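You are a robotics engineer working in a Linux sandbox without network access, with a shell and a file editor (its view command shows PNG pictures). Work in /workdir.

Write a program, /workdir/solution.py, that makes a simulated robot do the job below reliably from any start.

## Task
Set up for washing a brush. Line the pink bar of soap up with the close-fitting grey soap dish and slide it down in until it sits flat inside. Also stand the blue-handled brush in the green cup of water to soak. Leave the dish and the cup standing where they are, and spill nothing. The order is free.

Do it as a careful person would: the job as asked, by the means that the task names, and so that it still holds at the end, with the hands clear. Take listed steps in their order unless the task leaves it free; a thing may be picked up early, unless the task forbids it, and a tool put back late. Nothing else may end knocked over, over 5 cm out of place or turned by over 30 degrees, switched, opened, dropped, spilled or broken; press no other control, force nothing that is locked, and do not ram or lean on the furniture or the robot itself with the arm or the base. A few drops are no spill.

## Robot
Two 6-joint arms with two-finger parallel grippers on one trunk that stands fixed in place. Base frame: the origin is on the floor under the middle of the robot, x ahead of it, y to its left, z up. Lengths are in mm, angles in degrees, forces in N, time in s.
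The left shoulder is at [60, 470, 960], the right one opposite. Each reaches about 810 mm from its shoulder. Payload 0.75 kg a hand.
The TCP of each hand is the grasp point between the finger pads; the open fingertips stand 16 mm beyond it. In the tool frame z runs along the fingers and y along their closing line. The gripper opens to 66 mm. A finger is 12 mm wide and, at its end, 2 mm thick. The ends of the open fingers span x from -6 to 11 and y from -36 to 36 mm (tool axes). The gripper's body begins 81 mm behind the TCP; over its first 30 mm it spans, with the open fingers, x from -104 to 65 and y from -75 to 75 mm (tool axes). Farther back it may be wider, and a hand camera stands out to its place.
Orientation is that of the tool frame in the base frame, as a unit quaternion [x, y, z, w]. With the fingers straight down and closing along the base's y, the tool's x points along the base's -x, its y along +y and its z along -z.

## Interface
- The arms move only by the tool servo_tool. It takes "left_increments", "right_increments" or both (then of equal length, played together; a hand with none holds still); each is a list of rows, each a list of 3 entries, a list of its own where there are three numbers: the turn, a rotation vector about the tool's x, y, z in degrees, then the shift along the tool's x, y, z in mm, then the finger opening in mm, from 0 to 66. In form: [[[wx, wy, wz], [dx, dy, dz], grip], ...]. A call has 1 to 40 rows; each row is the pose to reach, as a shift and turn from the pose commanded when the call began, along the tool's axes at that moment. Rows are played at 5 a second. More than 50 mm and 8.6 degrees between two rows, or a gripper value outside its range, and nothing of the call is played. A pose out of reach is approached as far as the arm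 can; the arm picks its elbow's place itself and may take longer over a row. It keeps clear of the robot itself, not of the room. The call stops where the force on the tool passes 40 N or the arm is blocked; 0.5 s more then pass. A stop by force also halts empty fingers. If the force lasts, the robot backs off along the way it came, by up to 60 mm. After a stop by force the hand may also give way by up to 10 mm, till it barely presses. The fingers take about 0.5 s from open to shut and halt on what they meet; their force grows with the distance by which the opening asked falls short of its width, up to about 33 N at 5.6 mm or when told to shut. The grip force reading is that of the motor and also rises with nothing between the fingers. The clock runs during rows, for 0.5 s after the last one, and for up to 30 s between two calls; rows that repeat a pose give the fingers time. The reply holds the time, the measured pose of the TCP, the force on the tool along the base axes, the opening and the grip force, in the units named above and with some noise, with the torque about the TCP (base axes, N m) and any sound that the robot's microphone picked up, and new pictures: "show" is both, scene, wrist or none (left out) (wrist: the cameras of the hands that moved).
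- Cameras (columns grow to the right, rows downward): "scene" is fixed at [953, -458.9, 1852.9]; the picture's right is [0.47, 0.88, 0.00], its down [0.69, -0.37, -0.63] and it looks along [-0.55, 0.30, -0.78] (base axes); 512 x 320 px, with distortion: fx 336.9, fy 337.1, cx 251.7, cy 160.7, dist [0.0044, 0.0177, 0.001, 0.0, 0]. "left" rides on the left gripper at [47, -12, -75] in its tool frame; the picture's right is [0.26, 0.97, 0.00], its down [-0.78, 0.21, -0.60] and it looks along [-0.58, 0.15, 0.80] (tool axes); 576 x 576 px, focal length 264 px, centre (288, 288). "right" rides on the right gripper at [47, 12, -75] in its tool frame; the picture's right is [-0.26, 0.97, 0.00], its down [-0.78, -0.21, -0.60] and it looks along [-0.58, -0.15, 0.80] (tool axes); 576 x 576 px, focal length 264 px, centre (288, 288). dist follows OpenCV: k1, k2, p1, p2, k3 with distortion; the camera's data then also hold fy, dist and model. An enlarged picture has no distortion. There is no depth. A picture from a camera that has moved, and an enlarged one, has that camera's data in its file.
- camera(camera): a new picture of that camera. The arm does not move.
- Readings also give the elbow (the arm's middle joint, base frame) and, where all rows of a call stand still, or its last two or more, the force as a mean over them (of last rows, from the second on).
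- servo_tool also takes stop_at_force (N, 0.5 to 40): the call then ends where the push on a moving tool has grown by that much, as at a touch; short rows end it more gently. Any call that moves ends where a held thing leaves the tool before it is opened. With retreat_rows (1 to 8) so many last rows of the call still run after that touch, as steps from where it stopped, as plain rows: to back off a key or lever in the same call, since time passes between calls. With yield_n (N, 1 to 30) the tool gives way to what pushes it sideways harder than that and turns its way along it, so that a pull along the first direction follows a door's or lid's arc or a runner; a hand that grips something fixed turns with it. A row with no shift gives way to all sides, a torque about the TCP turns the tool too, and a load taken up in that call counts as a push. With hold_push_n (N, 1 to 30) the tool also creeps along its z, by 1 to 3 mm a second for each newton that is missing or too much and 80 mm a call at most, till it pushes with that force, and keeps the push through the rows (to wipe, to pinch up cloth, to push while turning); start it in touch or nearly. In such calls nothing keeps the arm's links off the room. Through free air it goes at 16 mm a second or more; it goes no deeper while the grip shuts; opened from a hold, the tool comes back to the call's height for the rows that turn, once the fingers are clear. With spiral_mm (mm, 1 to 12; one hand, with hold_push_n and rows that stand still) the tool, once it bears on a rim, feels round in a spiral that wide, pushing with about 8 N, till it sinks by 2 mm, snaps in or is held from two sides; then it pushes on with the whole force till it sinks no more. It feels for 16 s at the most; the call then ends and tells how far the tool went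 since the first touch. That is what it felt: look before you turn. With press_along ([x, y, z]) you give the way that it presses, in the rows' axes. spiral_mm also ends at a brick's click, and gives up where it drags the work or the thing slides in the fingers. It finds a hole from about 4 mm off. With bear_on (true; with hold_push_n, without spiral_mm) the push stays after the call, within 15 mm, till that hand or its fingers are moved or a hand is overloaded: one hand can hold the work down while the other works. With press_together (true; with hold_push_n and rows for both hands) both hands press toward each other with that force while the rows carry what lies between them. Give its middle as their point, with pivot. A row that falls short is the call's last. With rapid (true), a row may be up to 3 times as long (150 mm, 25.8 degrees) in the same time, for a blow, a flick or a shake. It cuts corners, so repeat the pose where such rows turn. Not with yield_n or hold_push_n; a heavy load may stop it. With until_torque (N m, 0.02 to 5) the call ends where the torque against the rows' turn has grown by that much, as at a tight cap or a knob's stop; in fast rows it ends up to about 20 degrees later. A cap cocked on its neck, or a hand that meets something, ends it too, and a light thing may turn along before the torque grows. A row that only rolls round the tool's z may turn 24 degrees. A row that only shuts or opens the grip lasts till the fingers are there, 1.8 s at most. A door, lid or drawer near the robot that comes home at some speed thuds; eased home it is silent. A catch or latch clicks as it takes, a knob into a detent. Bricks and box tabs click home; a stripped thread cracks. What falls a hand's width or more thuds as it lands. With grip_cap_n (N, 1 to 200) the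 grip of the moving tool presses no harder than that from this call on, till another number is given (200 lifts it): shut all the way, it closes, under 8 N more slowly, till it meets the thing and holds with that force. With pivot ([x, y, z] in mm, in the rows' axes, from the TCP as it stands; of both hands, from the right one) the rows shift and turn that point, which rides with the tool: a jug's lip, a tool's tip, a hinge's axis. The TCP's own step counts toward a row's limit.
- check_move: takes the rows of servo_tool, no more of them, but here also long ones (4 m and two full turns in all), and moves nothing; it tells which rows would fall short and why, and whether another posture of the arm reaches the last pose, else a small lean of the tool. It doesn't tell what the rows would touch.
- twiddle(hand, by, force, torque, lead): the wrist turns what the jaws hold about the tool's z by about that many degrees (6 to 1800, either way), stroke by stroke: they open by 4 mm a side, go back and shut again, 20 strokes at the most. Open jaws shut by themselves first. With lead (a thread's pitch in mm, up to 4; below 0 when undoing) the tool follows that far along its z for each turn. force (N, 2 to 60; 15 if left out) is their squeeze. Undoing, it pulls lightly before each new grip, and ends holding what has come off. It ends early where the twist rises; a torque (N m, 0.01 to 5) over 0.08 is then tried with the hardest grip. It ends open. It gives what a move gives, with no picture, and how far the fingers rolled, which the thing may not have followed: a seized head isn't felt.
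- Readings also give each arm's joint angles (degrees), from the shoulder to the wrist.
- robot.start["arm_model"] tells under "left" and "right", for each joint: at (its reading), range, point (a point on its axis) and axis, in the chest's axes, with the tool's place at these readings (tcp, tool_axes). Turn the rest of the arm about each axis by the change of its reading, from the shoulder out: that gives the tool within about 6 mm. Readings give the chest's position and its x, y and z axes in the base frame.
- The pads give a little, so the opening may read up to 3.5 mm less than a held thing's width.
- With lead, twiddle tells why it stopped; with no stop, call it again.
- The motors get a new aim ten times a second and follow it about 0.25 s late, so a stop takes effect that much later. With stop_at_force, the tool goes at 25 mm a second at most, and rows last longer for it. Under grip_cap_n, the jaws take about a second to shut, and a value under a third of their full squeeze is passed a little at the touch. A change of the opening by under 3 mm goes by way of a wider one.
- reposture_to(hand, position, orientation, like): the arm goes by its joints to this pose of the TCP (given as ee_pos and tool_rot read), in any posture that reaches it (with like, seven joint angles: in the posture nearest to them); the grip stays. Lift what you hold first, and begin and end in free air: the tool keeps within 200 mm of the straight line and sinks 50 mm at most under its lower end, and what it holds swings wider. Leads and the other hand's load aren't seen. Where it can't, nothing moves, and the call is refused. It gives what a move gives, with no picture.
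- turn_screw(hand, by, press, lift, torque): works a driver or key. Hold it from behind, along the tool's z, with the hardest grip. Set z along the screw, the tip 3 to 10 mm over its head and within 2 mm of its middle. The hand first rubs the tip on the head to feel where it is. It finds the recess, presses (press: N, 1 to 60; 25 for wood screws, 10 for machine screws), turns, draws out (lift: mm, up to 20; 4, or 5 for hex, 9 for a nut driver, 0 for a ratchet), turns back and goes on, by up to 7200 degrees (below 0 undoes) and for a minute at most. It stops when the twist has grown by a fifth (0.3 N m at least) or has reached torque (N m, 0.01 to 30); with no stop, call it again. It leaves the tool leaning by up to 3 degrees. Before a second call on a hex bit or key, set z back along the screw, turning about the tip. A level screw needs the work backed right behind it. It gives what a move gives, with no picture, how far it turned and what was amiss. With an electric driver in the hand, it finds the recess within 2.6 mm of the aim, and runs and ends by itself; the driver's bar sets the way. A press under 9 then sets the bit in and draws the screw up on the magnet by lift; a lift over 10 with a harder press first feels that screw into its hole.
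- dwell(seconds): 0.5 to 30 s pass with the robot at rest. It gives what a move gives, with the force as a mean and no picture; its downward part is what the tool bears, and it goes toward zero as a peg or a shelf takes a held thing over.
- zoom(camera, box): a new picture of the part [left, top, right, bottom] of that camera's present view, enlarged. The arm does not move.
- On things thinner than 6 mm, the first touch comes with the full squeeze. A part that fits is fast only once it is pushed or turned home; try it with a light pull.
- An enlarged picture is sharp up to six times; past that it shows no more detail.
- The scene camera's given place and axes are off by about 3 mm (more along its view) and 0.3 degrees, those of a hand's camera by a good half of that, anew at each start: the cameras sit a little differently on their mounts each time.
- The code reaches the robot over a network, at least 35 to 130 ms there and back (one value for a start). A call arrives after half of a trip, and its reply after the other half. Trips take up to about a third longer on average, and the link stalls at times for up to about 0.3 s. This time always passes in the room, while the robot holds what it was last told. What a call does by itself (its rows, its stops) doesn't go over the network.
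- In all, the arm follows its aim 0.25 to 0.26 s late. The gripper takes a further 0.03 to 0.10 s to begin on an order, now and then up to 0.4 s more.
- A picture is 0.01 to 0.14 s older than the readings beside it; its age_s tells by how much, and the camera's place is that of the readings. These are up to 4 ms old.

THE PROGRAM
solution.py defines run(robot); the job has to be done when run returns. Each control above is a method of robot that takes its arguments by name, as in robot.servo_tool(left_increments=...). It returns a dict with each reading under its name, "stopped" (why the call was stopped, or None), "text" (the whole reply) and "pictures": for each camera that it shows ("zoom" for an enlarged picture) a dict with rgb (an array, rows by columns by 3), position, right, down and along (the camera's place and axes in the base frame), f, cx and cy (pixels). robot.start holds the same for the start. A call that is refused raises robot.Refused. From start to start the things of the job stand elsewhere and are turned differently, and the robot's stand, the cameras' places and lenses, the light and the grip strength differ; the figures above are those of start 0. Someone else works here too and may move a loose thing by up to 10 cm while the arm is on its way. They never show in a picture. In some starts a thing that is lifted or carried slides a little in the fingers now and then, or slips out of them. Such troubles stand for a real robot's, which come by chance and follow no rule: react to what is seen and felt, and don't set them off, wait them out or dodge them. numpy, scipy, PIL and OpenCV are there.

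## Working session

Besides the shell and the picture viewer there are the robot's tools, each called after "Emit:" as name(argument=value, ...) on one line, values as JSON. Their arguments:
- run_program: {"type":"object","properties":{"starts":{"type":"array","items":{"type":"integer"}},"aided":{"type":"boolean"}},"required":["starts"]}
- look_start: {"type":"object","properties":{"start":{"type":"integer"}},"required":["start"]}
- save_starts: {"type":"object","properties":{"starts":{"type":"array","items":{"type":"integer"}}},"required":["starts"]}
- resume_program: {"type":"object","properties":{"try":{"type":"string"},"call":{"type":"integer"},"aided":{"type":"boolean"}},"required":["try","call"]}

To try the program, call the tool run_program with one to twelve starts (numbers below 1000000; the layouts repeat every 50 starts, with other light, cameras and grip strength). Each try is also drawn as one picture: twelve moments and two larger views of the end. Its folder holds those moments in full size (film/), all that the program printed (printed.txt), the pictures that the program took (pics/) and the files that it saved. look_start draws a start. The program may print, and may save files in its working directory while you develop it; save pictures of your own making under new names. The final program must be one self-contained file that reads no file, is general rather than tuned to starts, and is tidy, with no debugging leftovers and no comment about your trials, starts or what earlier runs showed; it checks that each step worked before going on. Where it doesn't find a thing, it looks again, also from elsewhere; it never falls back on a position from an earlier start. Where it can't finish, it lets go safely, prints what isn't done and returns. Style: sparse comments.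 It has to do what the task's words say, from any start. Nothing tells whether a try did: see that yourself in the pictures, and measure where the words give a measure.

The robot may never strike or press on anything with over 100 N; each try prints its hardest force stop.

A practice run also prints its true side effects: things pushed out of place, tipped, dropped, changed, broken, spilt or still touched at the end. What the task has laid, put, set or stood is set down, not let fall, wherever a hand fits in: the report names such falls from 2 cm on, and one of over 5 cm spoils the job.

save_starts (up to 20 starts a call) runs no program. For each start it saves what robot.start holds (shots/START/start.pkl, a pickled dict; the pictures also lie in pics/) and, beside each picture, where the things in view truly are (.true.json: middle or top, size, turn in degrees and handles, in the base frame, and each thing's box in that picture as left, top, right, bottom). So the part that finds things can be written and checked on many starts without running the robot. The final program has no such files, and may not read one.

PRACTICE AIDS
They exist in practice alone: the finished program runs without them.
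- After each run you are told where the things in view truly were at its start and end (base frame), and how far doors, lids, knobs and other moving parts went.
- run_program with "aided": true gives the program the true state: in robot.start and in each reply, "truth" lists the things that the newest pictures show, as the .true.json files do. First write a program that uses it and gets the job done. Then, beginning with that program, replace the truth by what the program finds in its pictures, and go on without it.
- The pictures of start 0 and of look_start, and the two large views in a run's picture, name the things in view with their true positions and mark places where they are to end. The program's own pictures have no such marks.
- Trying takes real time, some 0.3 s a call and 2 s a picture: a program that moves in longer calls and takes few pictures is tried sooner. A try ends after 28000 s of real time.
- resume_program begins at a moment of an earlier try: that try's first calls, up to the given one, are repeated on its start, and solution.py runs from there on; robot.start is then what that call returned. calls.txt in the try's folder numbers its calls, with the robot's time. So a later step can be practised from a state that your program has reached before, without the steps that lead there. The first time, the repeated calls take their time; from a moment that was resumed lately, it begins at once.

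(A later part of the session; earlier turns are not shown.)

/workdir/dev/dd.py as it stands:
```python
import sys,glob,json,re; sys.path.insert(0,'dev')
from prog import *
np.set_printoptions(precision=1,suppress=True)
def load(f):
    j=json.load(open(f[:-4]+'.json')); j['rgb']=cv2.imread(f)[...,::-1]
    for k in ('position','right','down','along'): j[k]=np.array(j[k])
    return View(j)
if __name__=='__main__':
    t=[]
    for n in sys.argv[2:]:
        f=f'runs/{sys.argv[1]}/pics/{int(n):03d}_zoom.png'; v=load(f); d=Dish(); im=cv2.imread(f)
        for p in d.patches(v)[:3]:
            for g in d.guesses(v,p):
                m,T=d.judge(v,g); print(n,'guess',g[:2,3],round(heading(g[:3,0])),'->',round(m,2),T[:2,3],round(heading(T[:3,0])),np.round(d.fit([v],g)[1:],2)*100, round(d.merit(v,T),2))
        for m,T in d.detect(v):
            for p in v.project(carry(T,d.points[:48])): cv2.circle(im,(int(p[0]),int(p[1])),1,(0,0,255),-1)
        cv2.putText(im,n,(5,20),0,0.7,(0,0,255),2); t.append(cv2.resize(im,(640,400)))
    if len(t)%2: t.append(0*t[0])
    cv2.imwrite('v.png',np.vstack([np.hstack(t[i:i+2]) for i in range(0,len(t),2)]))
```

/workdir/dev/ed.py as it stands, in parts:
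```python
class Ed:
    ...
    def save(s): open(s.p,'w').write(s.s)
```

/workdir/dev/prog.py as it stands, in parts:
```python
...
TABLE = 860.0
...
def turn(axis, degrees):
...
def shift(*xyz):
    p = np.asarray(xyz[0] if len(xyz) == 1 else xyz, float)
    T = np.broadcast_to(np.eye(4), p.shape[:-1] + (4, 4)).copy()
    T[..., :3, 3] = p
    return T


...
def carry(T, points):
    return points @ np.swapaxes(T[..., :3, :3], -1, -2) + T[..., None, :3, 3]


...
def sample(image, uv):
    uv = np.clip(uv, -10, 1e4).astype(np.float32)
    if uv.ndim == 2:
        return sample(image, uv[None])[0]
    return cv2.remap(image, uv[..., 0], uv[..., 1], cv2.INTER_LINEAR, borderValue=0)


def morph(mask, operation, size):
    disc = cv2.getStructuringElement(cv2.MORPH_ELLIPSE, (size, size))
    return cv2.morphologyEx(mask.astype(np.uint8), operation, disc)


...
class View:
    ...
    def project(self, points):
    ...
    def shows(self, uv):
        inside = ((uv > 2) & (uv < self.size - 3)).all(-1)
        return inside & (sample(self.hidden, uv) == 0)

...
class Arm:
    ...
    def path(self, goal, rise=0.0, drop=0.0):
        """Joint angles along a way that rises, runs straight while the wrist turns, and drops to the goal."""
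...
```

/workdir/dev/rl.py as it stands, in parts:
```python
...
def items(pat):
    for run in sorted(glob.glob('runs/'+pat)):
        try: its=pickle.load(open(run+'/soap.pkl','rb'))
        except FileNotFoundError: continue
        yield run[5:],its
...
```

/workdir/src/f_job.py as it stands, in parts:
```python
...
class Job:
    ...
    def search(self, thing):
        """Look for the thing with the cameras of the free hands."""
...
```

View /workdir/v.png

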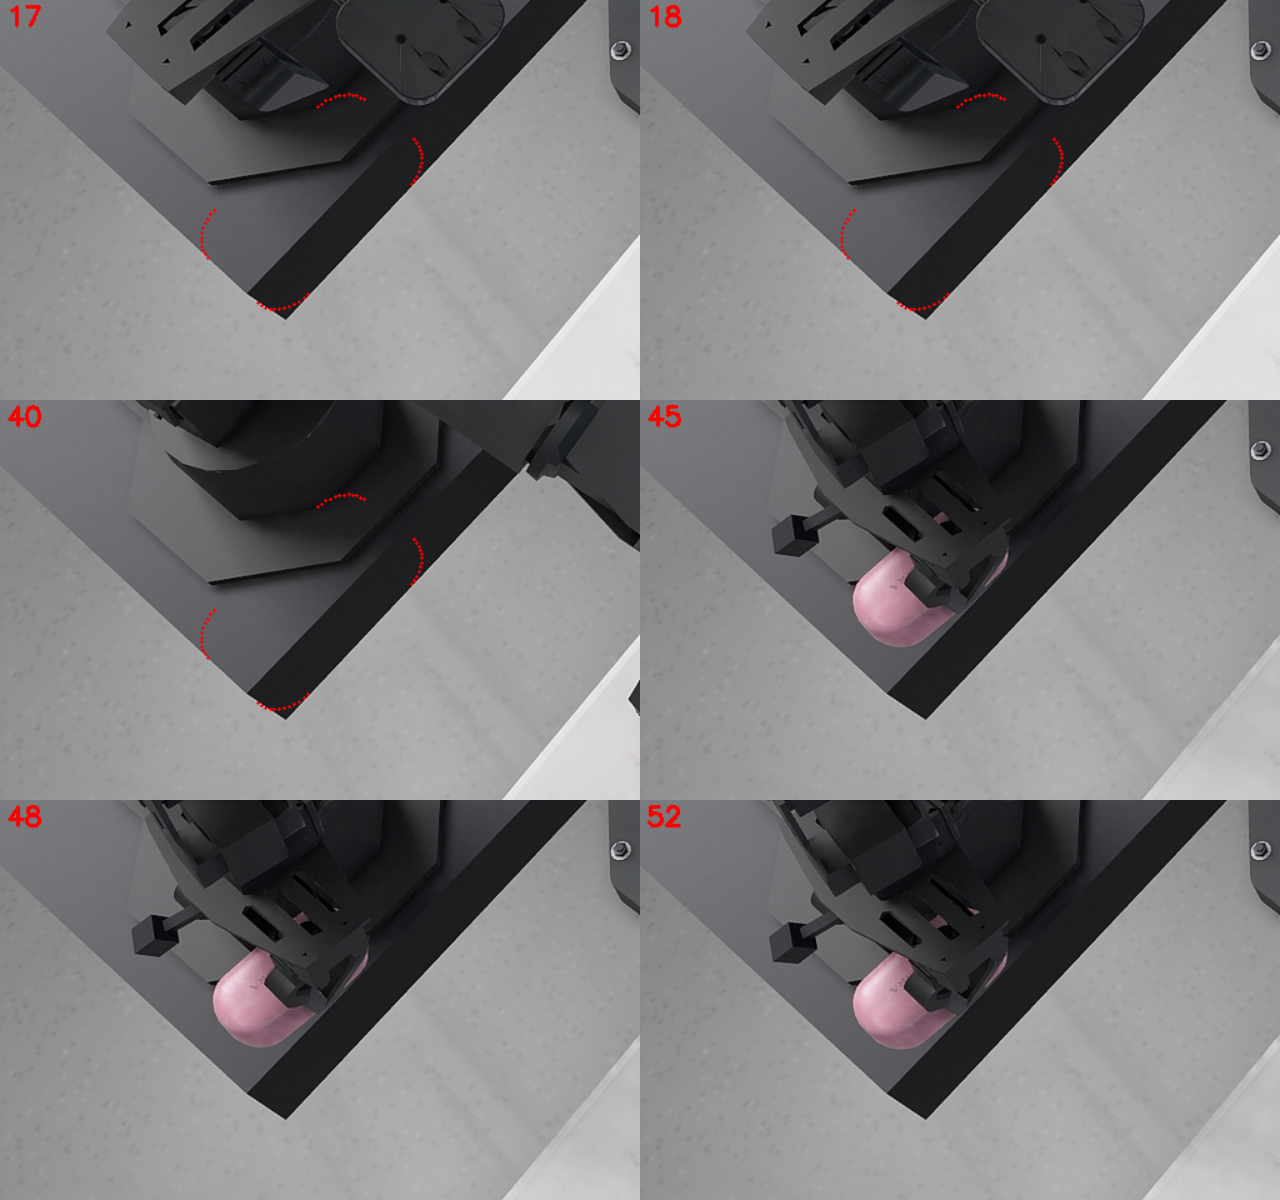

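```bash
cd /workdir && python dev/dd.py 064_start2074 3 4 5 6 7 8 9 10 11 12; cat dev/perc.py; ls shots | wc -l
```

```text
4 guess [ 328.8 -320. ] 90 -> 0.79 [ 329.2 -317.7] 90 [ 46. 100.] 0.79
4 guess [ 312.8 -336. ] 0 -> 0.68 [ 312.  -334.7] 0 [ 33. 100.] 0.98
4 guess [ 328.8 -320. ] 80 -> 0.79 [ 329.2 -317.7] 90 [ 46. 100.] 0.79
5 guess [ 195.3 -534.8] 90 -> 1.0 [ 192.9 -534. ] 90 [80. 40.] 1.0
5 guess [ 175.3 -550.8] 0 -> 0.58 [ 177.  -552.1] 2 [50. 24.] 1.0
5 guess [ 175.3 -546.8] 170 -> 0.55 [ 177.3 -552.3] -178 [46. 24.] 1.0
7 guess [527.2 -43.4] 50 -> 1.0 [528.4 -43.3] 51 [ 88. 100.] 1.0
7 guess [527.2 -43.4] 60 -> 1.0 [528.4 -43.3] 51 [ 88. 100.] 1.0
7 guess [535.2 -63.4] 150 -> 0.71 [531.3 -67.8] 142 [44. 79.] 0.71
7 guess [421.4  58.2] 90 -> 0.0 [422.5  65.1] 90 [33. 79.] 0.0
7 guess [421.4  94.2] 60 -> 0.15 [428.1 100.5] 64 [16. 70.] 0.15
7 guess [421.4  94.2] 110 -> 0.0 [418.5  93. ] 97 [22. 79.] 0.0
8 guess [526.6 -65. ] 50 -> 0.35 [526.6 -65. ] 50 [ 0. 41.] 0.37
8 guess [538.6 -49. ] 60 -> 0.54 [524.5 -46.9] 78 [32. 28.] 1.0
8 guess [ 606.6 -117. ] 140 -> 0.31 [ 607.2 -119. ] 142 [ 16. 100.] 0.31
"""Lay the bar of soap in its dish and stand the blue brush in the cup of water.

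Enlarged scene pictures give a map of the paint marks on the table. Matching a hand's
picture to that map tells where the hand truly is; fitting outlines tells where the things are.
Lengths are in mm, angles in degrees, poses are 4 x 4 matrices in the base frame.
"""
from functools import cached_property

import cv2
import numpy as np
from scipy.optimize import least_squares
from scipy.spatial.transform import Rotation

TABLE = 860.0
UP = np.array([0.0, 0.0, 1.0])
norm, inv = np.linalg.norm, np.linalg.inv


class Setback(Exception):
    """A step did not work and has to be tried afresh."""


# ---------------------------------------------------------------- geometry

def turn(axis, degrees):
    a = np.radians(degrees)
    i, j = {"x": (1, 2), "y": (2, 0), "z": (0, 1)}[axis]
    T = np.broadcast_to(np.eye(4), np.shape(a) + (4, 4)).copy()
    T[..., i, i] = T[..., j, j] = np.cos(a)
    T[..., j, i], T[..., i, j] = np.sin(a), -np.sin(a)
    return T


def shift(*xyz):
    p = np.asarray(xyz[0] if len(xyz) == 1 else xyz, float)
    T = np.broadcast_to(np.eye(4), p.shape[:-1] + (4, 4)).copy()
    T[..., :3, 3] = p
    return T


def carry(T, points):
    return points @ np.swapaxes(T[..., :3, :3], -1, -2) + T[..., None, :3, 3]


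def nudge(T, change):
    """Turn T about its own origin by change[:3] and shift it by change[3:], in base axes."""
    change = np.asarray(change, float)
    turned = Rotation.from_rotvec(change[..., :3].reshape(-1, 3), degrees=True).as_matrix()
    out = shift(T[..., :3, 3] + change[..., 3:])
    out[..., :3, :3] = turned.reshape(change.shape[:-1] + (3, 3)) @ T[..., :3, :3]
    return out


def change_between(A, B):
    turned = Rotation.from_matrix(B[:3, :3] @ A[:3, :3].T).as_rotvec(degrees=True)
    return np.r_[turned, B[:3, 3] - A[:3, 3]]


def angle(a, b):
    cos = (a * b).sum(-1) / (norm(a, axis=-1) * norm(b, axis=-1))
    return np.degrees(np.arccos(np.clip(cos, -1, 1)))


def heading(v):
    return np.degrees(np.arctan2(v[..., 1], v[..., 0]))


def rounded_box(a, b, radius, z):
    t = (np.arange(48) + 0.5) * np.pi / 24
    return np.column_stack([(a - radius) * np.sign(np.cos(t)) + radius * np.cos(t),
                            (b - radius) * np.sign(np.sin(t)) + radius * np.sin(t), 0 * t + z])


def finger_points(gap, side):
    """Corners of one finger in the tool frame, from its tip backward."""
    return np.array([[3 + s * (5.2 + 0.2 * d), side * (gap / 2 + t * (2 + 0.42 * d)), 16 - d]
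                     for d in (0, 12, 25, 45, 70) for s in (-1, 1) for t in (0, 1)])


# ---------------------------------------------------------------- pictures

def blur(image, sigma):
    return cv2.GaussianBlur(image, (0, 0), sigma)


def sample(image, uv):
    uv = np.clip(uv, -10, 1e4).astype(np.float32)
    if uv.ndim == 2:
        return sample(image, uv[None])[0]
    return cv2.remap(image, uv[..., 0], uv[..., 1], cv2.INTER_LINEAR, borderValue=0)


def morph(mask, operation, size):
    disc = cv2.getStructuringElement(cv2.MORPH_ELLIPSE, (size, size))
    return cv2.morphologyEx(mask.astype(np.uint8), operation, disc)


def peak_offset(before, at, after):
    return np.clip(0.5 * (before - after) / np.minimum(before - 2 * at + after, -1e-9), -1, 1)


class View:
    """A picture with its camera's pose; `hidden` marks the pixels that the hand covers."""

    def __init__(self, picture):
        self.rgb = picture["rgb"].astype(np.float32)
        self.pose = shift(picture["position"])
        axes = np.column_stack([picture["right"], picture["down"], picture["along"]])
        self.pose[:3, :3] = Rotation.from_matrix(axes).as_matrix()
        self.focal = np.array([picture["f"], picture.get("fy", picture["f"])])
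        self.centre = np.array([picture["cx"], picture["cy"]]) - 0.5
        self.dist = picture.get("dist")
        self.size = np.array(self.rgb.shape[1::-1])
        self.hidden = np.zeros(self.rgb.shape[:2], np.uint8)

    def project(self, points):
        d = (points - self.pose[:3, 3]) @ self.pose[:3, :3]
        x, y = np.moveaxis(d[..., :2] / np.maximum(d[..., 2:], 1.0), -1, 0)
        if self.dist is not None:
            k1, k2, p1, p2, k3 = self.dist
            r = np.minimum(x * x + y * y, 2)
            gain = 1 + r * (k1 + r * (k2 + r * k3))
            x, y = (x * gain + 2 * p1 * x * y + p2 * (r + 2 * x * x),
                    y * gain + 2 * p2 * x * y + p1 * (r + 2 * y * y))
        return np.stack([x, y], -1) * self.focal + self.centre

    def on_plane(self, uv, z):
        n = (np.asarray(uv, float) - self.centre) / self.focal
        if self.dist is not None:
            n = cv2.undistortPoints(n.reshape(-1, 1, 2), np.eye(3), np.array(self.dist, float)).reshape(n.shape)
        d = np.concatenate([n, np.ones_like(n[..., :1])], -1) @ self.pose[:3, :3].T
        return self.pose[:3, 3] + d * (z - self.pose[2, 3]) / np.minimum(d[..., 2:], -1e-3)

    def mm_per_pixel(self, points):
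        return np.maximum((points - self.pose[:3, 3]) @ self.pose[:3, 2], 1.0) / self.focal[0]

    def shows(self, uv):
        inside = ((uv > 2) & (uv < self.size - 3)).all(-1)
        return inside & (sample(self.hidden, uv) == 0)

    def fill(self, points):
        mask = np.zeros_like(self.hidden)
        hull = cv2.convexHull(np.clip(self.project(points), -3000, 3000).round().astype(np.int32))
        return cv2.fillConvexPoly(mask, hull, 1)

    def hide(self, points):
        self.hidden |= morph(self.fill(points), cv2.MORPH_DILATE, 7)

    @cached_property
    def tone(self):
        """Red, green and blue as shares of the white table's."""
        pixels = self.rgb.reshape(-1, 3)[::7]
        level = pixels.min(1)
        white = np.median(pixels[level >= 0.8 * np.percentile(level, 97)], 0)
        return cv2.split((blur(self.rgb, 0.8) + 2) / (white + 2))

    @cached_property
    def table(self):
        """The pixels within the table's outline."""
        bright = morph(np.minimum.reduce(self.tone) > 0.7, cv2.MORPH_OPEN, 5)
        count, labels, stats, _ = cv2.connectedComponentsWithStats(bright)
        mask = np.zeros_like(bright)
        if count > 1:
            areas = np.r_[0, stats[1:, cv2.CC_STAT_AREA]]
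            points = cv2.findNonZero((areas > 0.1 * areas.max())[labels].astype(np.uint8))
            cv2.fillConvexPoly(mask, cv2.convexHull(points), 1)
        return mask


# ---------------------------------------------------------------- things

LYING = np.array([0, 0, 60, 60, 60, 0.0])


def outline(view, points, count=100):
    """Evenly spaced points of a convex body's outline, as weights on `points`, with normals."""
    uv = view.project(points)
    a = cv2.convexHull(uv.astype(np.float32), returnPoints=False)[:, 0]
    b = np.roll(a, -1)
    lengths = norm(uv[b] - uv[a], axis=1) + 1e-9
    run = np.r_[0, np.cumsum(lengths)]
    at = (np.arange(count) + 0.5) * run[-1] / count
    k = np.searchsorted(run, at) - 1
    a, b = a[k], b[k]
    depth = view.mm_per_pixel(points)
    t = (at - run[k]) / lengths[k]
    t = t * depth[a] / (t * depth[a] + (1 - t) * depth[b])
    weights = np.zeros((count, len(points)))
    weights[np.arange(count), a] = 1 - t
    weights[np.arange(count), b] += t
    normals = (uv[b] - uv[a])[:, ::-1] * [1, -1] / lengths[k, None]
    return weights, normals * np.sign(((uv[a] - uv[a].mean(0)) * normals).sum())


def find_edges(image, uv, normals, reach):
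    """Where `image` falls most steeply along each normal, and by how much."""
    steps = np.arange(-np.ceil(reach) - 2, np.ceil(reach) + 2.1, 0.5)
    profile = sample(image, uv[:, None] + steps[:, None] * normals[:, None])
    fall, steps = profile[:, :-4] - profile[:, 4:], steps[2:-2]
    k = 1 + (fall * np.exp(-0.4 * (steps / reach) ** 2))[:, 1:-1].argmax(1)
    i = np.arange(len(uv))
    offset = steps[k] + 0.5 * peak_offset(fall[i, k - 1], fall[i, k], fall[i, k + 1])
    return uv + offset[:, None] * normals, fall[i, k]


class Thing:
    """A thing known by its colour and convex outline; `pose` is where it was last seen."""
    least_edge = 0.04
    yaws = (0, 45, 90, 135)

    def __init__(self):
        self.pose = None

    def reliable(self, points):
        return np.ones(len(points), bool)

    def fit(self, views, guess, freedom=LYING, reaches=(8, 4, 2, 1.5)):
        """Move `guess`, with the leeway `freedom`, onto the edges in the views.

        Returns the pose, the share of its visible outline that lies on edges, and the share visible.
        """
        free = np.flatnonzero(freedom)
        images = [self.contrast(*view.tone) for view in views]

        def posed(x):
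            change = np.zeros(6)
            change[free] = x
            return nudge(guess, change)

        def misses(x):
            T = posed(x)
            return np.concatenate([((view.project(carry(T, local)) - edge) * normal).sum(1) / slack
                                   for view, local, edge, normal, slack in found])

        x = np.zeros(len(free))
        for reach in reaches:
            found, visible = [], 0
            for view, image in zip(views, images):
                weights, normals = outline(view, carry(posed(x), self.points))
                local = weights @ self.points
                points = carry(posed(x), local)
                uv, scale = view.project(points), view.mm_per_pixel(points)
                edges, strength = find_edges(image, uv, normals, np.clip(reach / np.median(scale), 2, 40))
                seen = view.shows(uv) & view.shows(edges) & self.reliable(local)
                good = seen & (strength > self.least_edge)
                visible += seen.sum()
                found.append((view, local[good], edges[good], normals[good],
                              np.maximum(0.6, 0.3 / scale[good]) * max(1, reach / 2.5)))
            if sum(len(item[1]) for item in found) < 12:
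                return guess, 0.0, visible / (100 * len(views))
            x = least_squares(lambda x: np.r_[misses(x), x / freedom[free]], x,
                              loss="soft_l1" if reach > 4 else "cauchy", f_scale=1.5, max_nfev=15).x
        return posed(x), (np.abs(misses(x)) < 2.5).sum() / visible, visible / (100 * len(views))

    def coloured_share(self, view, T):
        inside = (view.fill(carry(T, self.points)) > 0) & (view.hidden == 0)
        return self.colour(*view.tone)[inside].mean() if inside.sum() > 20 else 0.0

    def blobs(self, view):
        """Patches of the thing's colour and of about its size, as points at its height."""
        mask = self.colour(*view.tone) & (view.hidden == 0) & (morph(view.table, cv2.MORPH_DILATE, self.overhang) > 0)
        mask = morph(morph(mask, cv2.MORPH_CLOSE, 5), cv2.MORPH_OPEN, self.grain)
        found = []
        for contour in cv2.findContours(mask, cv2.RETR_EXTERNAL, cv2.CHAIN_APPROX_NONE)[0]:
            points = view.on_plane(contour[:, 0], TABLE + self.height)
            area = cv2.contourArea(cv2.convexHull(points[:, :2].astype(np.float32)))
            middle = (points.max(0) + points.min(0)) / 2
            if 0.2 < area / self.area < 5 and 150 < middle[0] < 800 and abs(middle[1]) < 700:
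                found.append((abs(np.log(area / self.area)), middle, points))
        return [item[1:] for item in sorted(found, key=lambda item: item[0])]

    def guesses(self, middle, points):
        return [shift(middle[0], middle[1], TABLE + self.rest) @ turn("z", yaw) for yaw in self.yaws]

    def merit(self, view, T, support):
        return min(support, self.coloured_share(view, T) + 0.2)

    def detect(self, view, near=None, within=170):
        """The best match of the thing resting on the table: its pose and merit."""
        best = None, 0.0
        blobs = [b for b in self.blobs(view) if near is None or norm(b[0][:2] - near[:2]) < within]
        for blob in blobs[:4]:
            for guess in self.guesses(*blob):
                T, support, visible = self.fit([view], guess, reaches=(16, 10, 5, 2.5, 1.5))
                merit = self.merit(view, T, support) * min(1, visible / 0.35)
                if merit > best[1]:
                    best = T, merit
        return best


class Soap(Thing):
    """Origin at its middle, x along its length."""
    name, height, rest, area, grain, overhang = "soap", 15, 15, 5000, 3, 15
    points = np.vstack([rounded_box(43 - inset, 27.4 - inset, 22 - inset, z * side)
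                        for inset, z in ((0, 2.5), (0.7, 6), (2.2, 9), (4.8, 11.8), (8.5, 13.8), (14, 15))
                        for side in (-1, 1)])

    @staticmethod
    def contrast(r, g, b):
        return np.clip((r - g) / (r + g + 0.15), 0, 0.22)

    @staticmethod
    def colour(r, g, b):
        return (r > 1.13 * g) & (r < 2.3 * g) & (b > 0.95 * g) & (b < 1.05 * r) & (r > 0.3)


class Dish(Thing):
    """Origin on the table, x along its length. Its foot merges with its shadow, so only the rim counts."""
    name, height, rest, area, grain, overhang = "dish", 20, 0, 11000, 7, 1
    points = np.vstack([rounded_box(61, 43.5, 23, 23.6), rounded_box(49, 31.5, 14, 0)])

    def reliable(self, points):
        return points[:, 2] > 22

    @staticmethod
    def contrast(r, g, b):
        return -(r + g + b) / 6

    @staticmethod
    def colour(r, g, b):
        return (g > 0.13) & (g < 0.68) & (np.abs(r - g) < 0.16 * g) & (np.abs(b - g) < 0.25 * g)


class Cup(Thing):
    """Origin on the table."""
    name, height, rest, area, grain, overhang = "cup", 50, 0, 8000, 3, 41
    points = np.vstack([rounded_box(36.7, 36.7, 36.7, 99.5), rounded_box(28, 28, 28, 0)])
    yaws = (0,)

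    @staticmethod
    def contrast(r, g, b):
        return np.clip((g - (r + b) / 2) / (g + 0.1), 0, 0.3) - 0.3 * r

    @staticmethod
    def colour(r, g, b):
        return (g > 1.25 * r) & (g > 1.2 * b) & (g > 0.06)

    def merit(self, view, T, support):
        return min(support, self.coloured_share(view, T) + 0.5)


class Brush(Thing):
    """Origin on its axis, x toward the bristles. The outline is that of the blue handle."""
    name, height, rest, area, grain, overhang = "brush", 7, 6.5, 1900, 1, 15
    END, NECK, TIP = -93, 64, 119
    points = np.array([[x, r * np.cos(t), 0.84 * r * np.sin(t)]
                       for x, r in ((END, 1.5), (END + 2, 2.8), (-50, 5), (-20, 6.5), (10, 7.3), (NECK, 5.8))
                       for t in np.arange(16) * np.pi / 8])
    head = np.array([[x, y, 0.0] for x in range(80, 116, 5) for y in (-8, -4, 0, 4, 8)])

    @staticmethod
    def contrast(r, g, b):
        return np.clip((b - r) / (b + r + 0.1), 0, 0.4) * 0.5 - 0.25 * r

    @staticmethod
    def colour(r, g, b):
        return (b > 1.45 * r) & (b > 1.3 * g) & (r < 0.55) & (b > 0.12)

    def guesses(self, middle, points):
        centre = points.mean(0)
        along = np.linalg.svd(points - centre, full_matrices=False)[2][0]
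        found = []
        for way in (along, -along):
            s = (points - centre) @ way
            for origin in {round((s.min() - self.END) / 12) * 12, round((s.max() - self.NECK) / 12) * 12}:
                x, y, _ = centre + origin * way
                found.append(shift(x, y, TABLE + self.rest) @ turn("z", heading(way)))
        return found

    def merit(self, view, T, support):
        uv = view.project(carry(T, self.head))
        uv = uv[view.shows(uv)]
        bare = 0.0
        if len(uv):
            r, g, b = (sample(channel, uv) for channel in view.tone)
            bare = ((r > 0.75) & (b < 1.07 * r)).mean()
        return min(support, self.coloured_share(view, T) + 0.35) - 0.4 * bare


51
```

View /workdir/v.png

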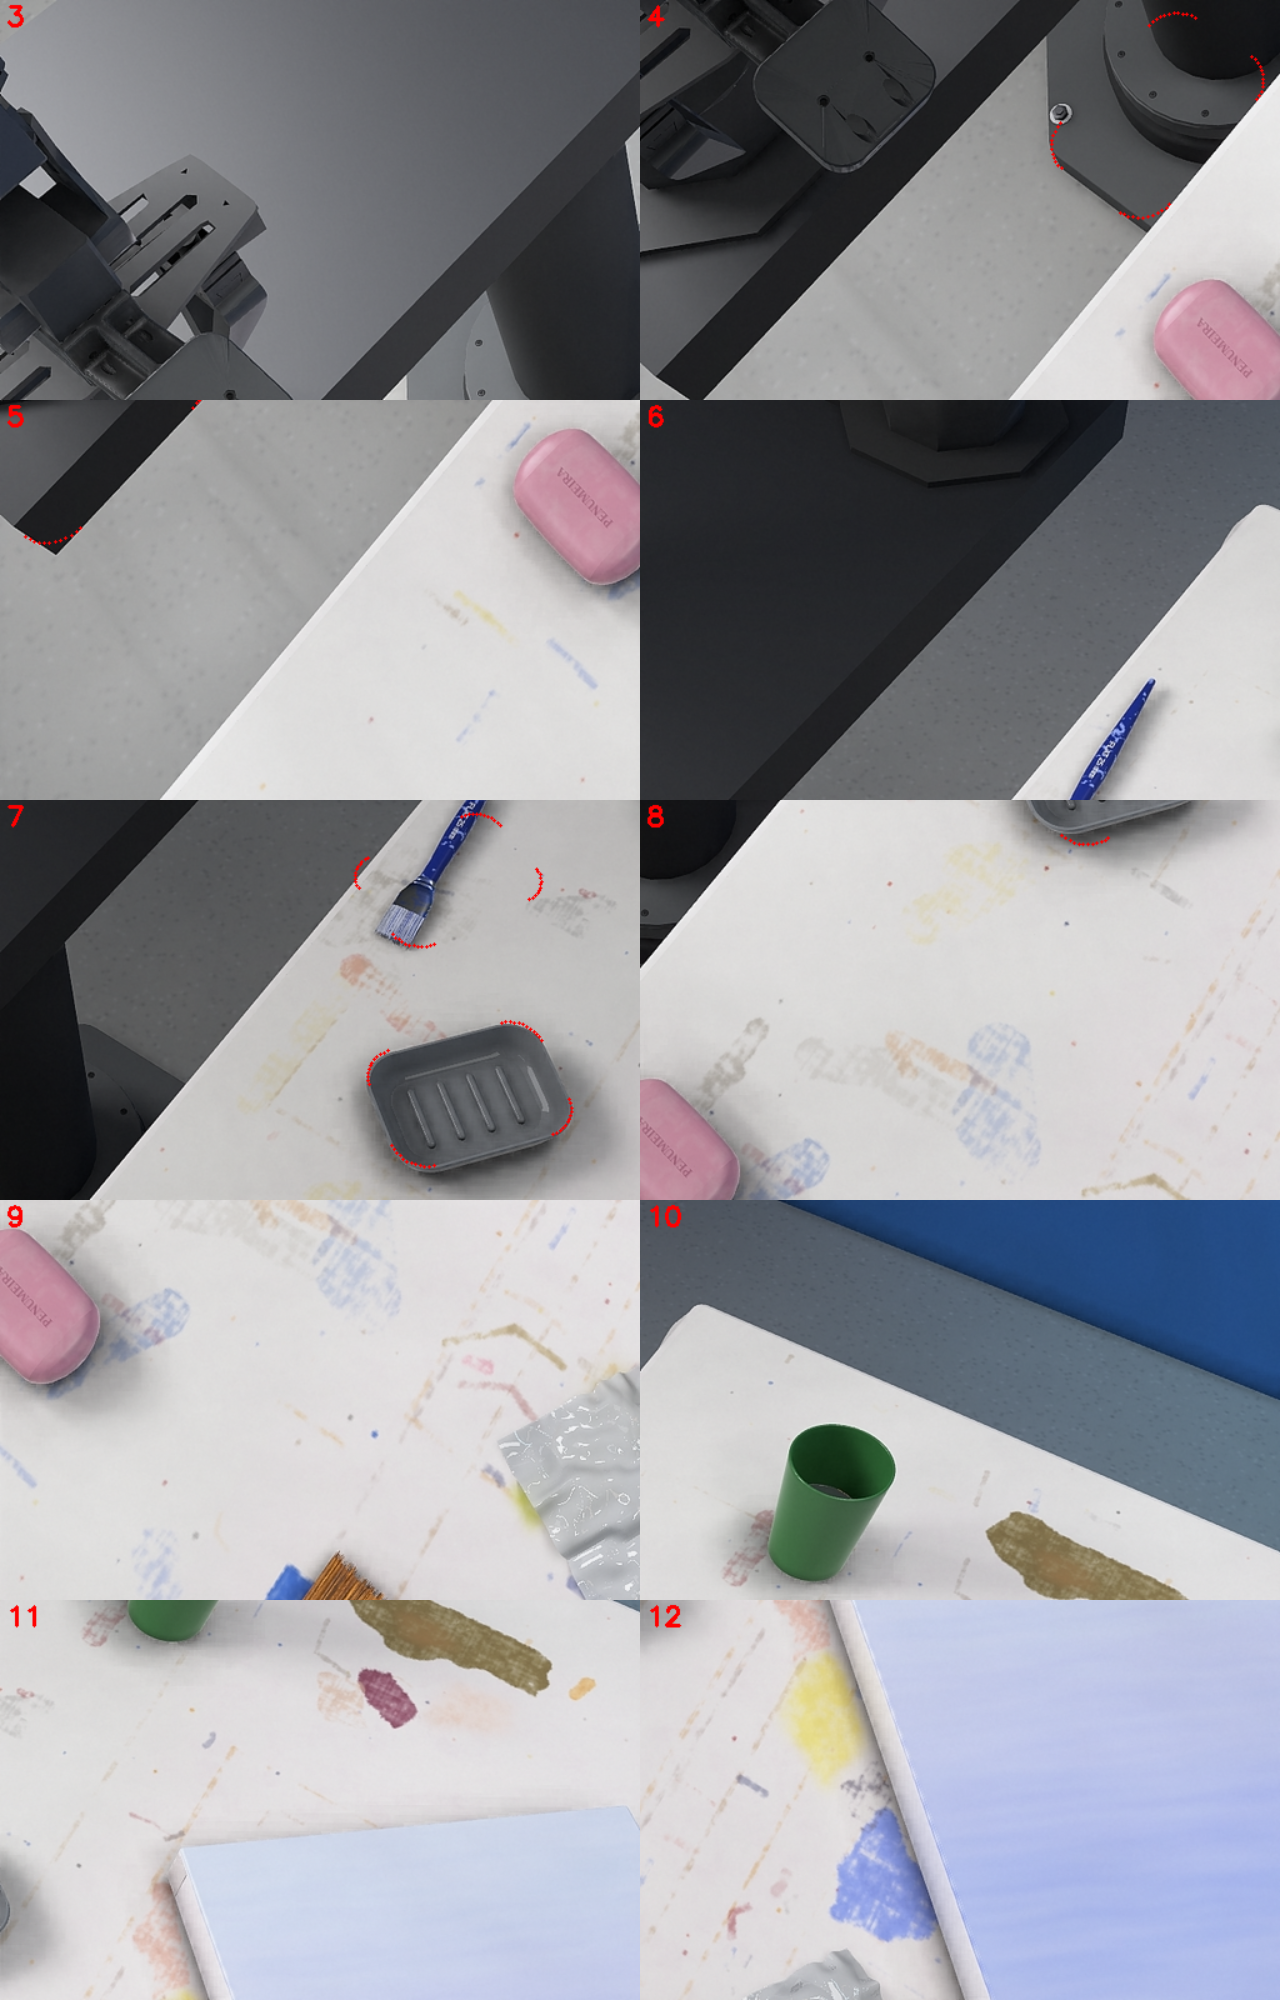

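```bash
cd /workdir && ls dev; ls runs | wc -l; ls shots/0 shots/0/pics; cat shots/0/pics/*scene.true.json | head -60; cat runs/064_start2074/calls.txt | wc -l; nproc
```

```text
base0.py
coll_start1.pkl
coll_start6.pkl
collect.py
collect2.py
cupseq.py
data.py
dd.py
dishmove.py
dm.pkl
drop.py
e1.py
e2.py
e3.py
ed.py
ends.py
endviews.pkl
errs.pkl
far.py
fin.py
final_v8.py
fit0.py
herr.pkl
herr.py
kin.py
leanstat.py
loads
loads.py
loc1.py
loc2.py
loc3.py
loc4.py
loc5.py
locs
mc.py
mc2.py
mc3.py
mc4.py
mc5.py
mkdrop.sh
mkpart.py
mkresume.py
one.py
perc.py
prog.py
prop.py
r1.py
r2.py
r3.py
r4.py
r5.py
reg.py
replay.py
rl.py
rollh.py
s_b.py
s_c.py
s_d.py
s_dish.py
s_e.py
s_m.py
s_soap.py
s_soap2.py
shape.py
shape2.py
show.sh
slips.py
src_v1
src_v10
src_v11
src_v13
src_v2
src_v3
src_v4
src_v5
src_v6
src_v7
src_v8
src_v9
t1.py
t2.py
t3.py
t4.py
t4_after.txt
t4_before.txt
t5.py
tilt.py
tips.py
u1.py
u2.py
u3.py
u4.py
u5.py
u6.py
u7.py
u8.py
v1.py
v2.py
v3.py
v4.py
v5.py
v6.py
views10.pkl
w1.py
w2.py
w3.py
w4.py
wrap.py
490
shots/0:
pics
start.pkl

shots/0/pics:
000_left.json
000_left.png
000_left.true.json
000_right.json
000_right.png
000_right.true.json
000_scene.json
000_scene.png
000_scene.true.json
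{"time_s": 0.0, "things": [{"name": "brush soap", "centre": [555.0, -266.0, 875.0], "size": [87.0, 57.0, 30.0], "yaw": -43.0, "tilt": 0, "foot_top_z": [860.0, 890.0], "box": [234, 236, 256, 265]}, {"name": "soap dish", "top": [416.0, -173.0, 870.0], "size": [91.0, 56.0], "yaw": 48.0}, {"name": "blue flat brush", "centre": [566.0, 24.0, 866.0], "size": [188.0, 26.0, 12.0], "yaw": -124.0, "tilt": 1, "foot_top_z": [858.0, 874.0], "box": [295, 209, 352, 218]}, {"name": "mixing cup", "centre": [578.0, 333.0, 910.0], "size": [74.0, 72.0, 100.0], "yaw": -23.0, "tilt": 0, "foot_top_z": [860.0, 960.0], "box": [387, 158, 417, 190]}, {"name": "blue flat brush bristles", "centre": [507.0, -63.0, 864.0], "moves": "turns", "axis": [0.83, -0.56, 0.0], "pivot": [512.0, -54.0, 864.0], "now": 0.4, "shut_open": [0.0, 55.0], "box": [287, 209, 295, 217]}, {"name": "soap dish", "centre": [416.0, -173.0, 872.0], "size": [125.0, 90.0, 24.0], "yaw": 48.0, "tilt": 0, "foot_top_z": [860.0, 884.0], "box": [231, 190, 270, 217]}]}366
2
```

```bash
cd /workdir && cat > dev/tb.py <<'E'
import sys,glob,json,re; sys.path.insert(0,'dev')
from dd import *
t=[]
for r in sys.argv[1:]:
    f=glob.glob(f'runs/*start{r}/pics/000_scene.png')[-1]; v=load(f); im=cv2.imread(f)
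    c=cv2.findContours(v.table,cv2.RETR_EXTERNAL,cv2.CHAIN_APPROX_SIMPLE)[0]
    im=cv2.resize(im,None,fx=1.5,fy=1.5); cv2.drawContours(im,[(k*1.5).astype(int) for k in c],-1,(0,0,255),1)
    cv2.putText(im,r,(5,20),0,0.7,(0,0,255),2); t.append(im)
if len(t)%2: t.append(0*t[0])
cv2.imwrite('v.png',np.vstack([np.hstack(t[i:i+2]) for i in range(0,len(t),2)]))
E
python dev/tb.py 2074 2024 2075 2076
```

```text
(no output)
```

View /workdir/v.png

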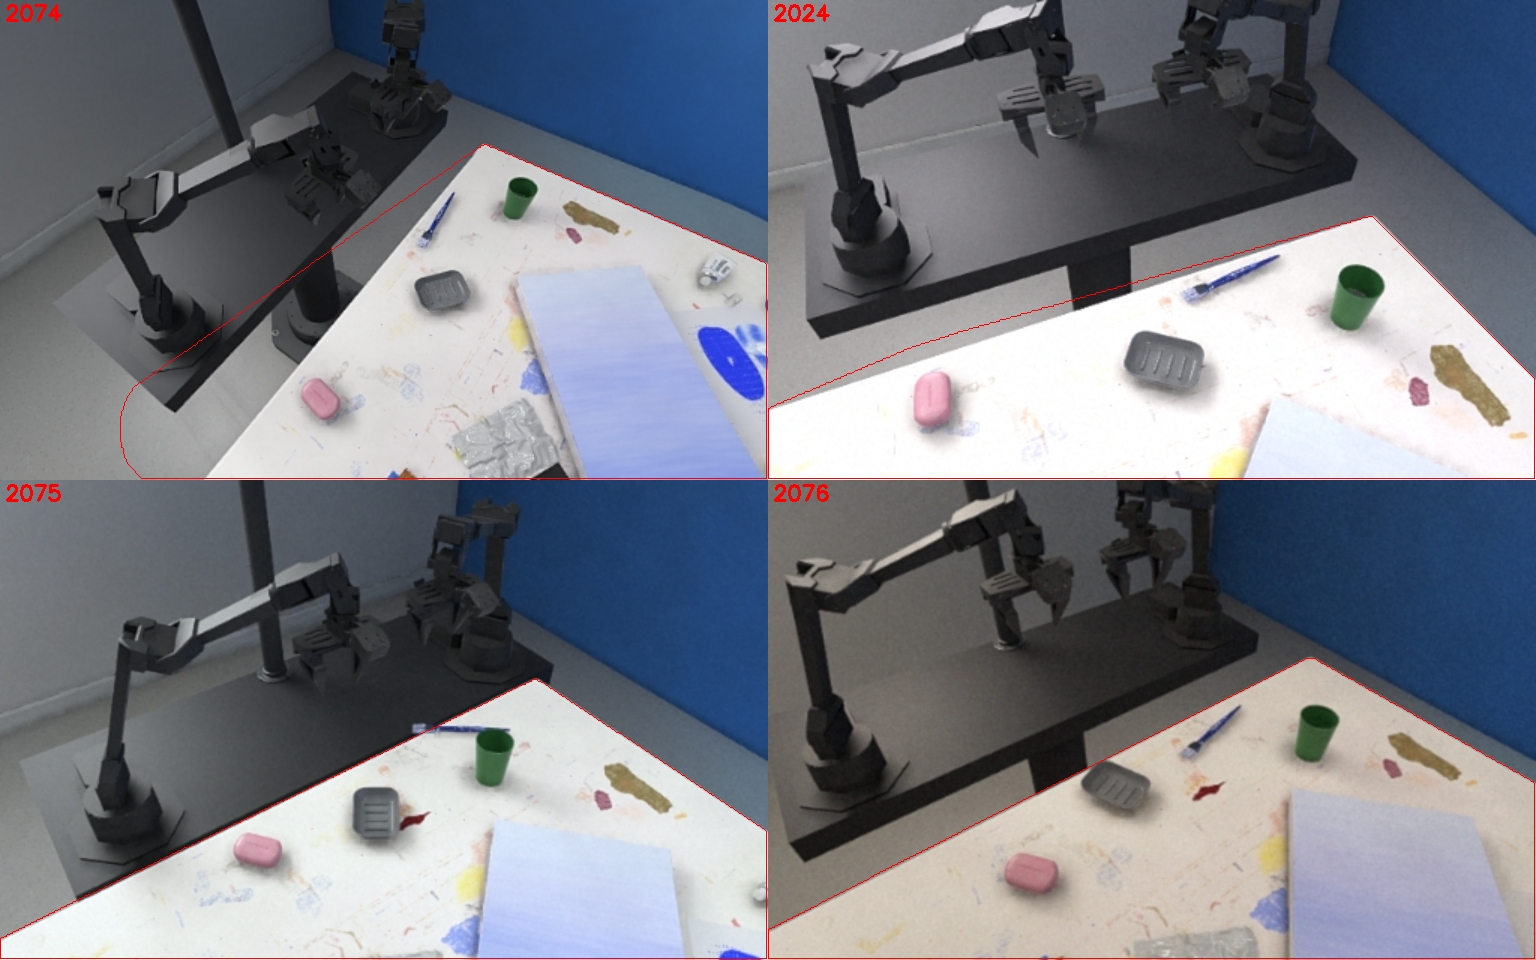

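```bash
cd /workdir && cat > dev/tb2.py <<'E'
import sys,glob,json,re; sys.path.insert(0,'dev')
from dd import *
def strict(v):
    level=np.minimum.reduce(v.tone)
    flat=cv2.morphologyEx(level,cv2.MORPH_GRADIENT,np.ones((3,3)))<0.08
    bright=morph((level>0.7)&flat,cv2.MORPH_OPEN,5)
    count,labels,stats,_=cv2.connectedComponentsWithStats(bright)
    areas=np.r_[0,stats[1:,cv2.CC_STAT_AREA]]
    mean=np.bincount(labels.ravel(),level.ravel())/np.maximum(areas,1)
    keep=(areas>0.1*areas.max())&(mean>0.85)
    m=np.zeros_like(bright); cv2.fillConvexPoly(m,cv2.convexHull(cv2.findNonZero(keep[labels].astype(np.uint8))),1)
    return morph(m,cv2.MORPH_DILATE,5)
def line(v,inward,offs):
    level=np.minimum.reduce(v.tone)
    yaws,o=np.array(list(product(np.arange(-10,10.1,0.5),offs))).T
    poses=turn('z',inward+yaws)@shift(np.column_stack([o,0*o,0*o+TABLE]))
    pts=np.array([[0,s,0] for s in (range(-500,500,10) if inward==0 else range(300,900,10))])
    a,b=(v.project(carry(poses,pts+[d,0,0])) for d in (8,-8))
    i,u=sample(level,a),sample(level,b)
    sc=(np.clip(i-u,0,0.25)*i**4*v.shows(a)*v.shows(b)).sum(1)
    k=sc.argmax(); return o[k],yaws[k],sc[k]
def edges(v,m):
    out=[]
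    for y in (-300,0,300):
        xs=np.arange(0,600,2.); uv=v.project(np.column_stack([xs,0*xs+y,0*xs+TABLE])); k=sample(m,uv)>0
        out.append(xs[k][0] if k.any() else -1)
    ys=np.arange(900,200,-2.); uv=v.project(np.column_stack([0*ys+550,ys,0*ys+TABLE])); k=sample(m,uv)>0
    out.append(ys[k][0] if k.any() else -1)
    return out
if __name__=='__main__':
    fs={}
    for f in sorted(glob.glob('shots/*/pics/000_scene.png')+glob.glob('runs/*_start*/pics/000_scene.png')):
        m=re.search(r'(?:shots/|start)(\d+)/',f)
        if m: fs.setdefault(int(m[1]),f)
    R=[]
    for s,f in sorted(fs.items(),key=lambda a:(a[0]%50,a[0])):
        v=load(f); R.append([s,*edges(v,v.table),*edges(v,strict(v)),*line(v,0,range(200,500,2)),*line(v,-90,range(-800,-350,2))])
    np.save('dev/tb.npy',R); print(len(R))
E
time python dev/tb2.py; python - <<'E'
import numpy as np
np.set_printoptions(precision=1,suppress=True,linewidth=200)
R=np.load('/workdir/dev/tb.npy')
for L in range(50):
    r=R[R[:,0]%50==L]
    med=np.median(r,0)
    print(L,len(r),'line',med[9:15].round(1),'ptp',np.ptp(r[:,[9,10,12,13]],axis=0),'old bad',(np.abs(r[:,1:5]-np.median(r[:,5:9],0)).max(1)>20).sum(),'new bad',r[np.abs(r[:,5:9]-np.median(r[:,5:9],0)).max(1)>20,0])
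E
```

```text
268
0 5 line [ 366.     0.    19.5 -494.    -1.     2.6] ptp [  8.    0.5 150.   10. ] old bad 2 new bad [1000.]
1 6 line [ 360.     0.    20.2 -486.    -0.2    3.8] ptp [ 14.   1. 144.  19.] old bad 6 new bad [   1.  101.  401. 1001. 2001. 2051.]
2 6 line [ 365.    -0.2   23.6 -536.    -0.8   10.9] ptp [ 18.    0.5 188.   10. ] old bad 1 new bad [2.]
3 7 line [ 364.     0.    19.6 -576.     0.     4.5] ptp [ 16.    0.5 234.   19. ] old bad 5 new bad [ 503. 1003. 2003. 2053.]
4 6 line [ 411.     0.    25.2 -546.    -0.8    5.1] ptp [  8.    1.  210.    9.5] old bad 6 new bad [   4.   54.  404. 1004. 2004. 2054.]
5 7 line [ 360.     0.    20.7 -580.    -1.     3.3] ptp [  6.    1.  242.   10.5] old bad 5 new bad [ 105. 1105. 2055.]
6 6 line [ 363.     0.    19.4 -541.     0.     6. ] ptp [ 10.   1. 204.   8.] old bad 3 new bad [ 156. 2006.]
7 6 line [ 316.     0.    24.2 -467.    -3.8    2. ] ptp [ 14.   1. 246.  11.] old bad 6 new bad [   7.  407. 1007. 1107. 2007. 2057.]
8 6 line [ 363.     0.    21.2 -580.    -0.2    6.1] ptp [ 14.    0.5 248.   10.5] old bad 3 new bad [ 408. 1008. 2058.]
9 6 line [ 364.     0.    18.7 -459.    -1.     3.5] ptp [ 12.    1.  132.   19.5] old bad 6 new bad [   9.  109.  409. 1009. 2009. 2059.]
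10 7 line [ 314.     0.    22.5 -492.     0.     8.5] ptp [ 20.    0.5 144.   17. ] old bad 2 new bad [ 310. 1010.]
11 11 line [ 412.     0.    23.2 -532.    -1.     4.5] ptp [ 16.   1. 208.  10.] old bad 9 new bad [  11.  561.  811. 2011. 2061.]
12 5 line [ 316.    -0.5   23.6 -548.    -0.5   12.5] ptp [12.   0.5 20.   0.5] old bad 3 new bad []
13 7 line [ 316.     0.    21.4 -538.    -1.     8.2] ptp [ 14.   1. 226.  10.] old bad 5 new bad [1013. 2013. 2063.]
14 7 line [ 212.     0.    19.1 -486.     0.     8.1] ptp [ 12.    1.  142.   13.5] old bad 3 new bad [ 314. 1014. 2064.]
15 5 line [ 362.     0.5   22.7 -598.    -0.5    7.9] ptp [ 14.    0.5 242.   10. ] old bad 2 new bad [2015. 2065.]
16 5 line [ 364.     0.    21.9 -588.     0.    10.1] ptp [16.   0.5 32.   1. ] old bad 2 new bad []
17 7 line [ 316.    -0.5   23.7 -540.    -0.5   11.8] ptp [ 10.    1.5 198.    9.5] old bad 3 new bad [  17. 1017.]
18 7 line [ 366.     0.    24.5 -586.    -0.5    8.3] ptp [ 14.    1.  254.   10.5] old bad 4 new bad [  18. 2068.]
19 5 line [ 312.     0.    22.  -530.    -0.5    1.1] ptp [ 16.    0.5 188.   11.5] old bad 4 new bad [  19. 1019. 2019. 2069.]
20 7 line [ 364.    -0.5   24.  -542.     0.    10.3] ptp [14.   0.5 18.   1.5] old bad 3 new bad []
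21 6 line [ 361.     0.    22.6 -423.    -4.2    5. ] ptp [  6.    0.5 150.    9.5] old bad 6 new bad [  21.  421. 1021. 1121. 2021. 2071.]
22 6 line [ 315.    -0.2   20.7 -541.    -0.5   10.7] ptp [ 30.    0.5 268.   10. ] old bad 3 new bad [2022.]
23 6 line [ 422.     0.    21.6 -544.    -0.5    8.1] ptp [14.   0.5 22.   1. ] old bad 2 new bad []
24 4 line [ 365.     0.    24.  -502.    -0.8    9.2] ptp [ 4.   0.5 18.   2.5] old bad 3 new bad [24.]
25 4 line [ 214.     0.    20.4 -479.     1.2    7.7] ptp [12.  0. 12.  1.] old bad 1 new bad []
26 7 line [ 366.     0.    22.7 -594.    -1.     9.6] ptp [ 12.   1. 252.  10.] old bad 5 new bad [ 26. 526.]
27 6 line [ 360.     0.    21.6 -543.    -0.2   10.1] ptp [34.   0.5  8.   0.5] old bad 2 new bad []
28 4 line [ 364.     0.    20.  -498.    -1.5    5.1] ptp [  6.    0.5 150.   10.5] old bad 4 new bad [  28. 1028. 2028. 2078.]
29 5 line [ 358.     0.    22.8 -586.    -1.     6.7] ptp [ 14.    0.5 182.   10. ] old bad 2 new bad [  29. 2079.]
30 4 line [ 363.     0.    22.5 -485.     0.2    5.4] ptp [12.   0.5 16.   1. ] old bad 1 new bad [2030.]
31 6 line [ 315.    -0.2   23.5 -520.     0.    10. ] ptp [ 20.    0.5 192.    8. ] old bad 4 new bad [  31.  131. 2031.]
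32 5 line [ 370.     0.    21.2 -490.    -0.5    8.5] ptp [16.   0.5 94.  10. ] old bad 1 new bad [2082.]
33 6 line [ 412.     0.    23.5 -540.    -2.     5.3] ptp [  8.    0.5 208.   10. ] old bad 3 new bad [1033. 2033.]
34 4 line [ 360.     0.    19.7 -452.    -5.8    0.6] ptp [  6.    0.5 194.   10. ] old bad 4 new bad [  34. 1034. 2034. 2084.]
35 5 line [ 364.     0.    23.5 -596.    -0.5    8.4] ptp [10.   0.5 14.   1. ] old bad 3 new bad [1035.]
36 3 line [ 318.     0.    24.2 -540.    -0.5   10.8] ptp [14.   0.5 16.   2. ] old bad 1 new bad [1036.]
37 3 line [ 370.    -0.5   25.2 -546.    -0.5   10.7] ptp [ 2.   0.5 24.   0.5] old bad 1 new bad []
38 6 line [ 313.     0.    23.3 -370.    -1.8    0.4] ptp [ 16.    1.5 196.   15.5] old bad 4 new bad [  38.  188.  438. 1038.]
39 3 line [ 372.     0.    22.2 -356.    -2.5    0.3] ptp [  4.    0.  202.    7.5] old bad 2 new bad [  39. 1039.]
40 4 line [ 418.     0.    21.9 -532.     0.     4.1] ptp [  6.    0.5 148.    7.5] old bad 2 new bad [540.]
41 4 line [ 311.    -0.2   23.  -440.    -4.8    3. ] ptp [ 10.   1. 186.  10.] old bad 4 new bad [  41. 1041. 1141. 2041.]
42 5 line [ 368.     0.5   20.5 -360.    -6.5    0.3] ptp [ 16.   10.5 170.   14.5] old bad 5 new bad [  42.  442.  542. 1042. 2042.]
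43 3 line [ 312.     0.    18.6 -530.     0.     1. ] ptp [  6.    0.5 234.   18.5] old bad 2 new bad [  43. 1043.]
44 4 line [ 216.     0.    23.5 -427.     4.5    0.4] ptp [ 14.   1. 180.  14.] old bad 1 new bad [44.]
45 3 line [ 370.    -0.5   19.5 -486.     0.5    7.5] ptp [14.   0.5 16.   1.5] old bad 1 new bad []
46 5 line [ 362.     0.    21.4 -594.    -0.5    9.4] ptp [  6.    0.5 246.    0.5] old bad 2 new bad [1046.]
47 4 line [ 361.     0.2   21.5 -424.    -5.5    0.8] ptp [  6.    1.  158.    8.5] old bad 4 new bad [  47. 1047. 1147. 2047.]
48 6 line [ 413.     0.    22.7 -544.    -0.5    8.8] ptp [ 10.    0.5 186.    4. ] old bad 2 new bad [548.]
49 3 line [ 366.     0.    21.1 -530.     0.     5.5] ptp [ 22.    0.  178.    9.5] old bad 2 new bad [49.]
real	0m49.619s
user	0m47.761s
sys	0m3.588s
```

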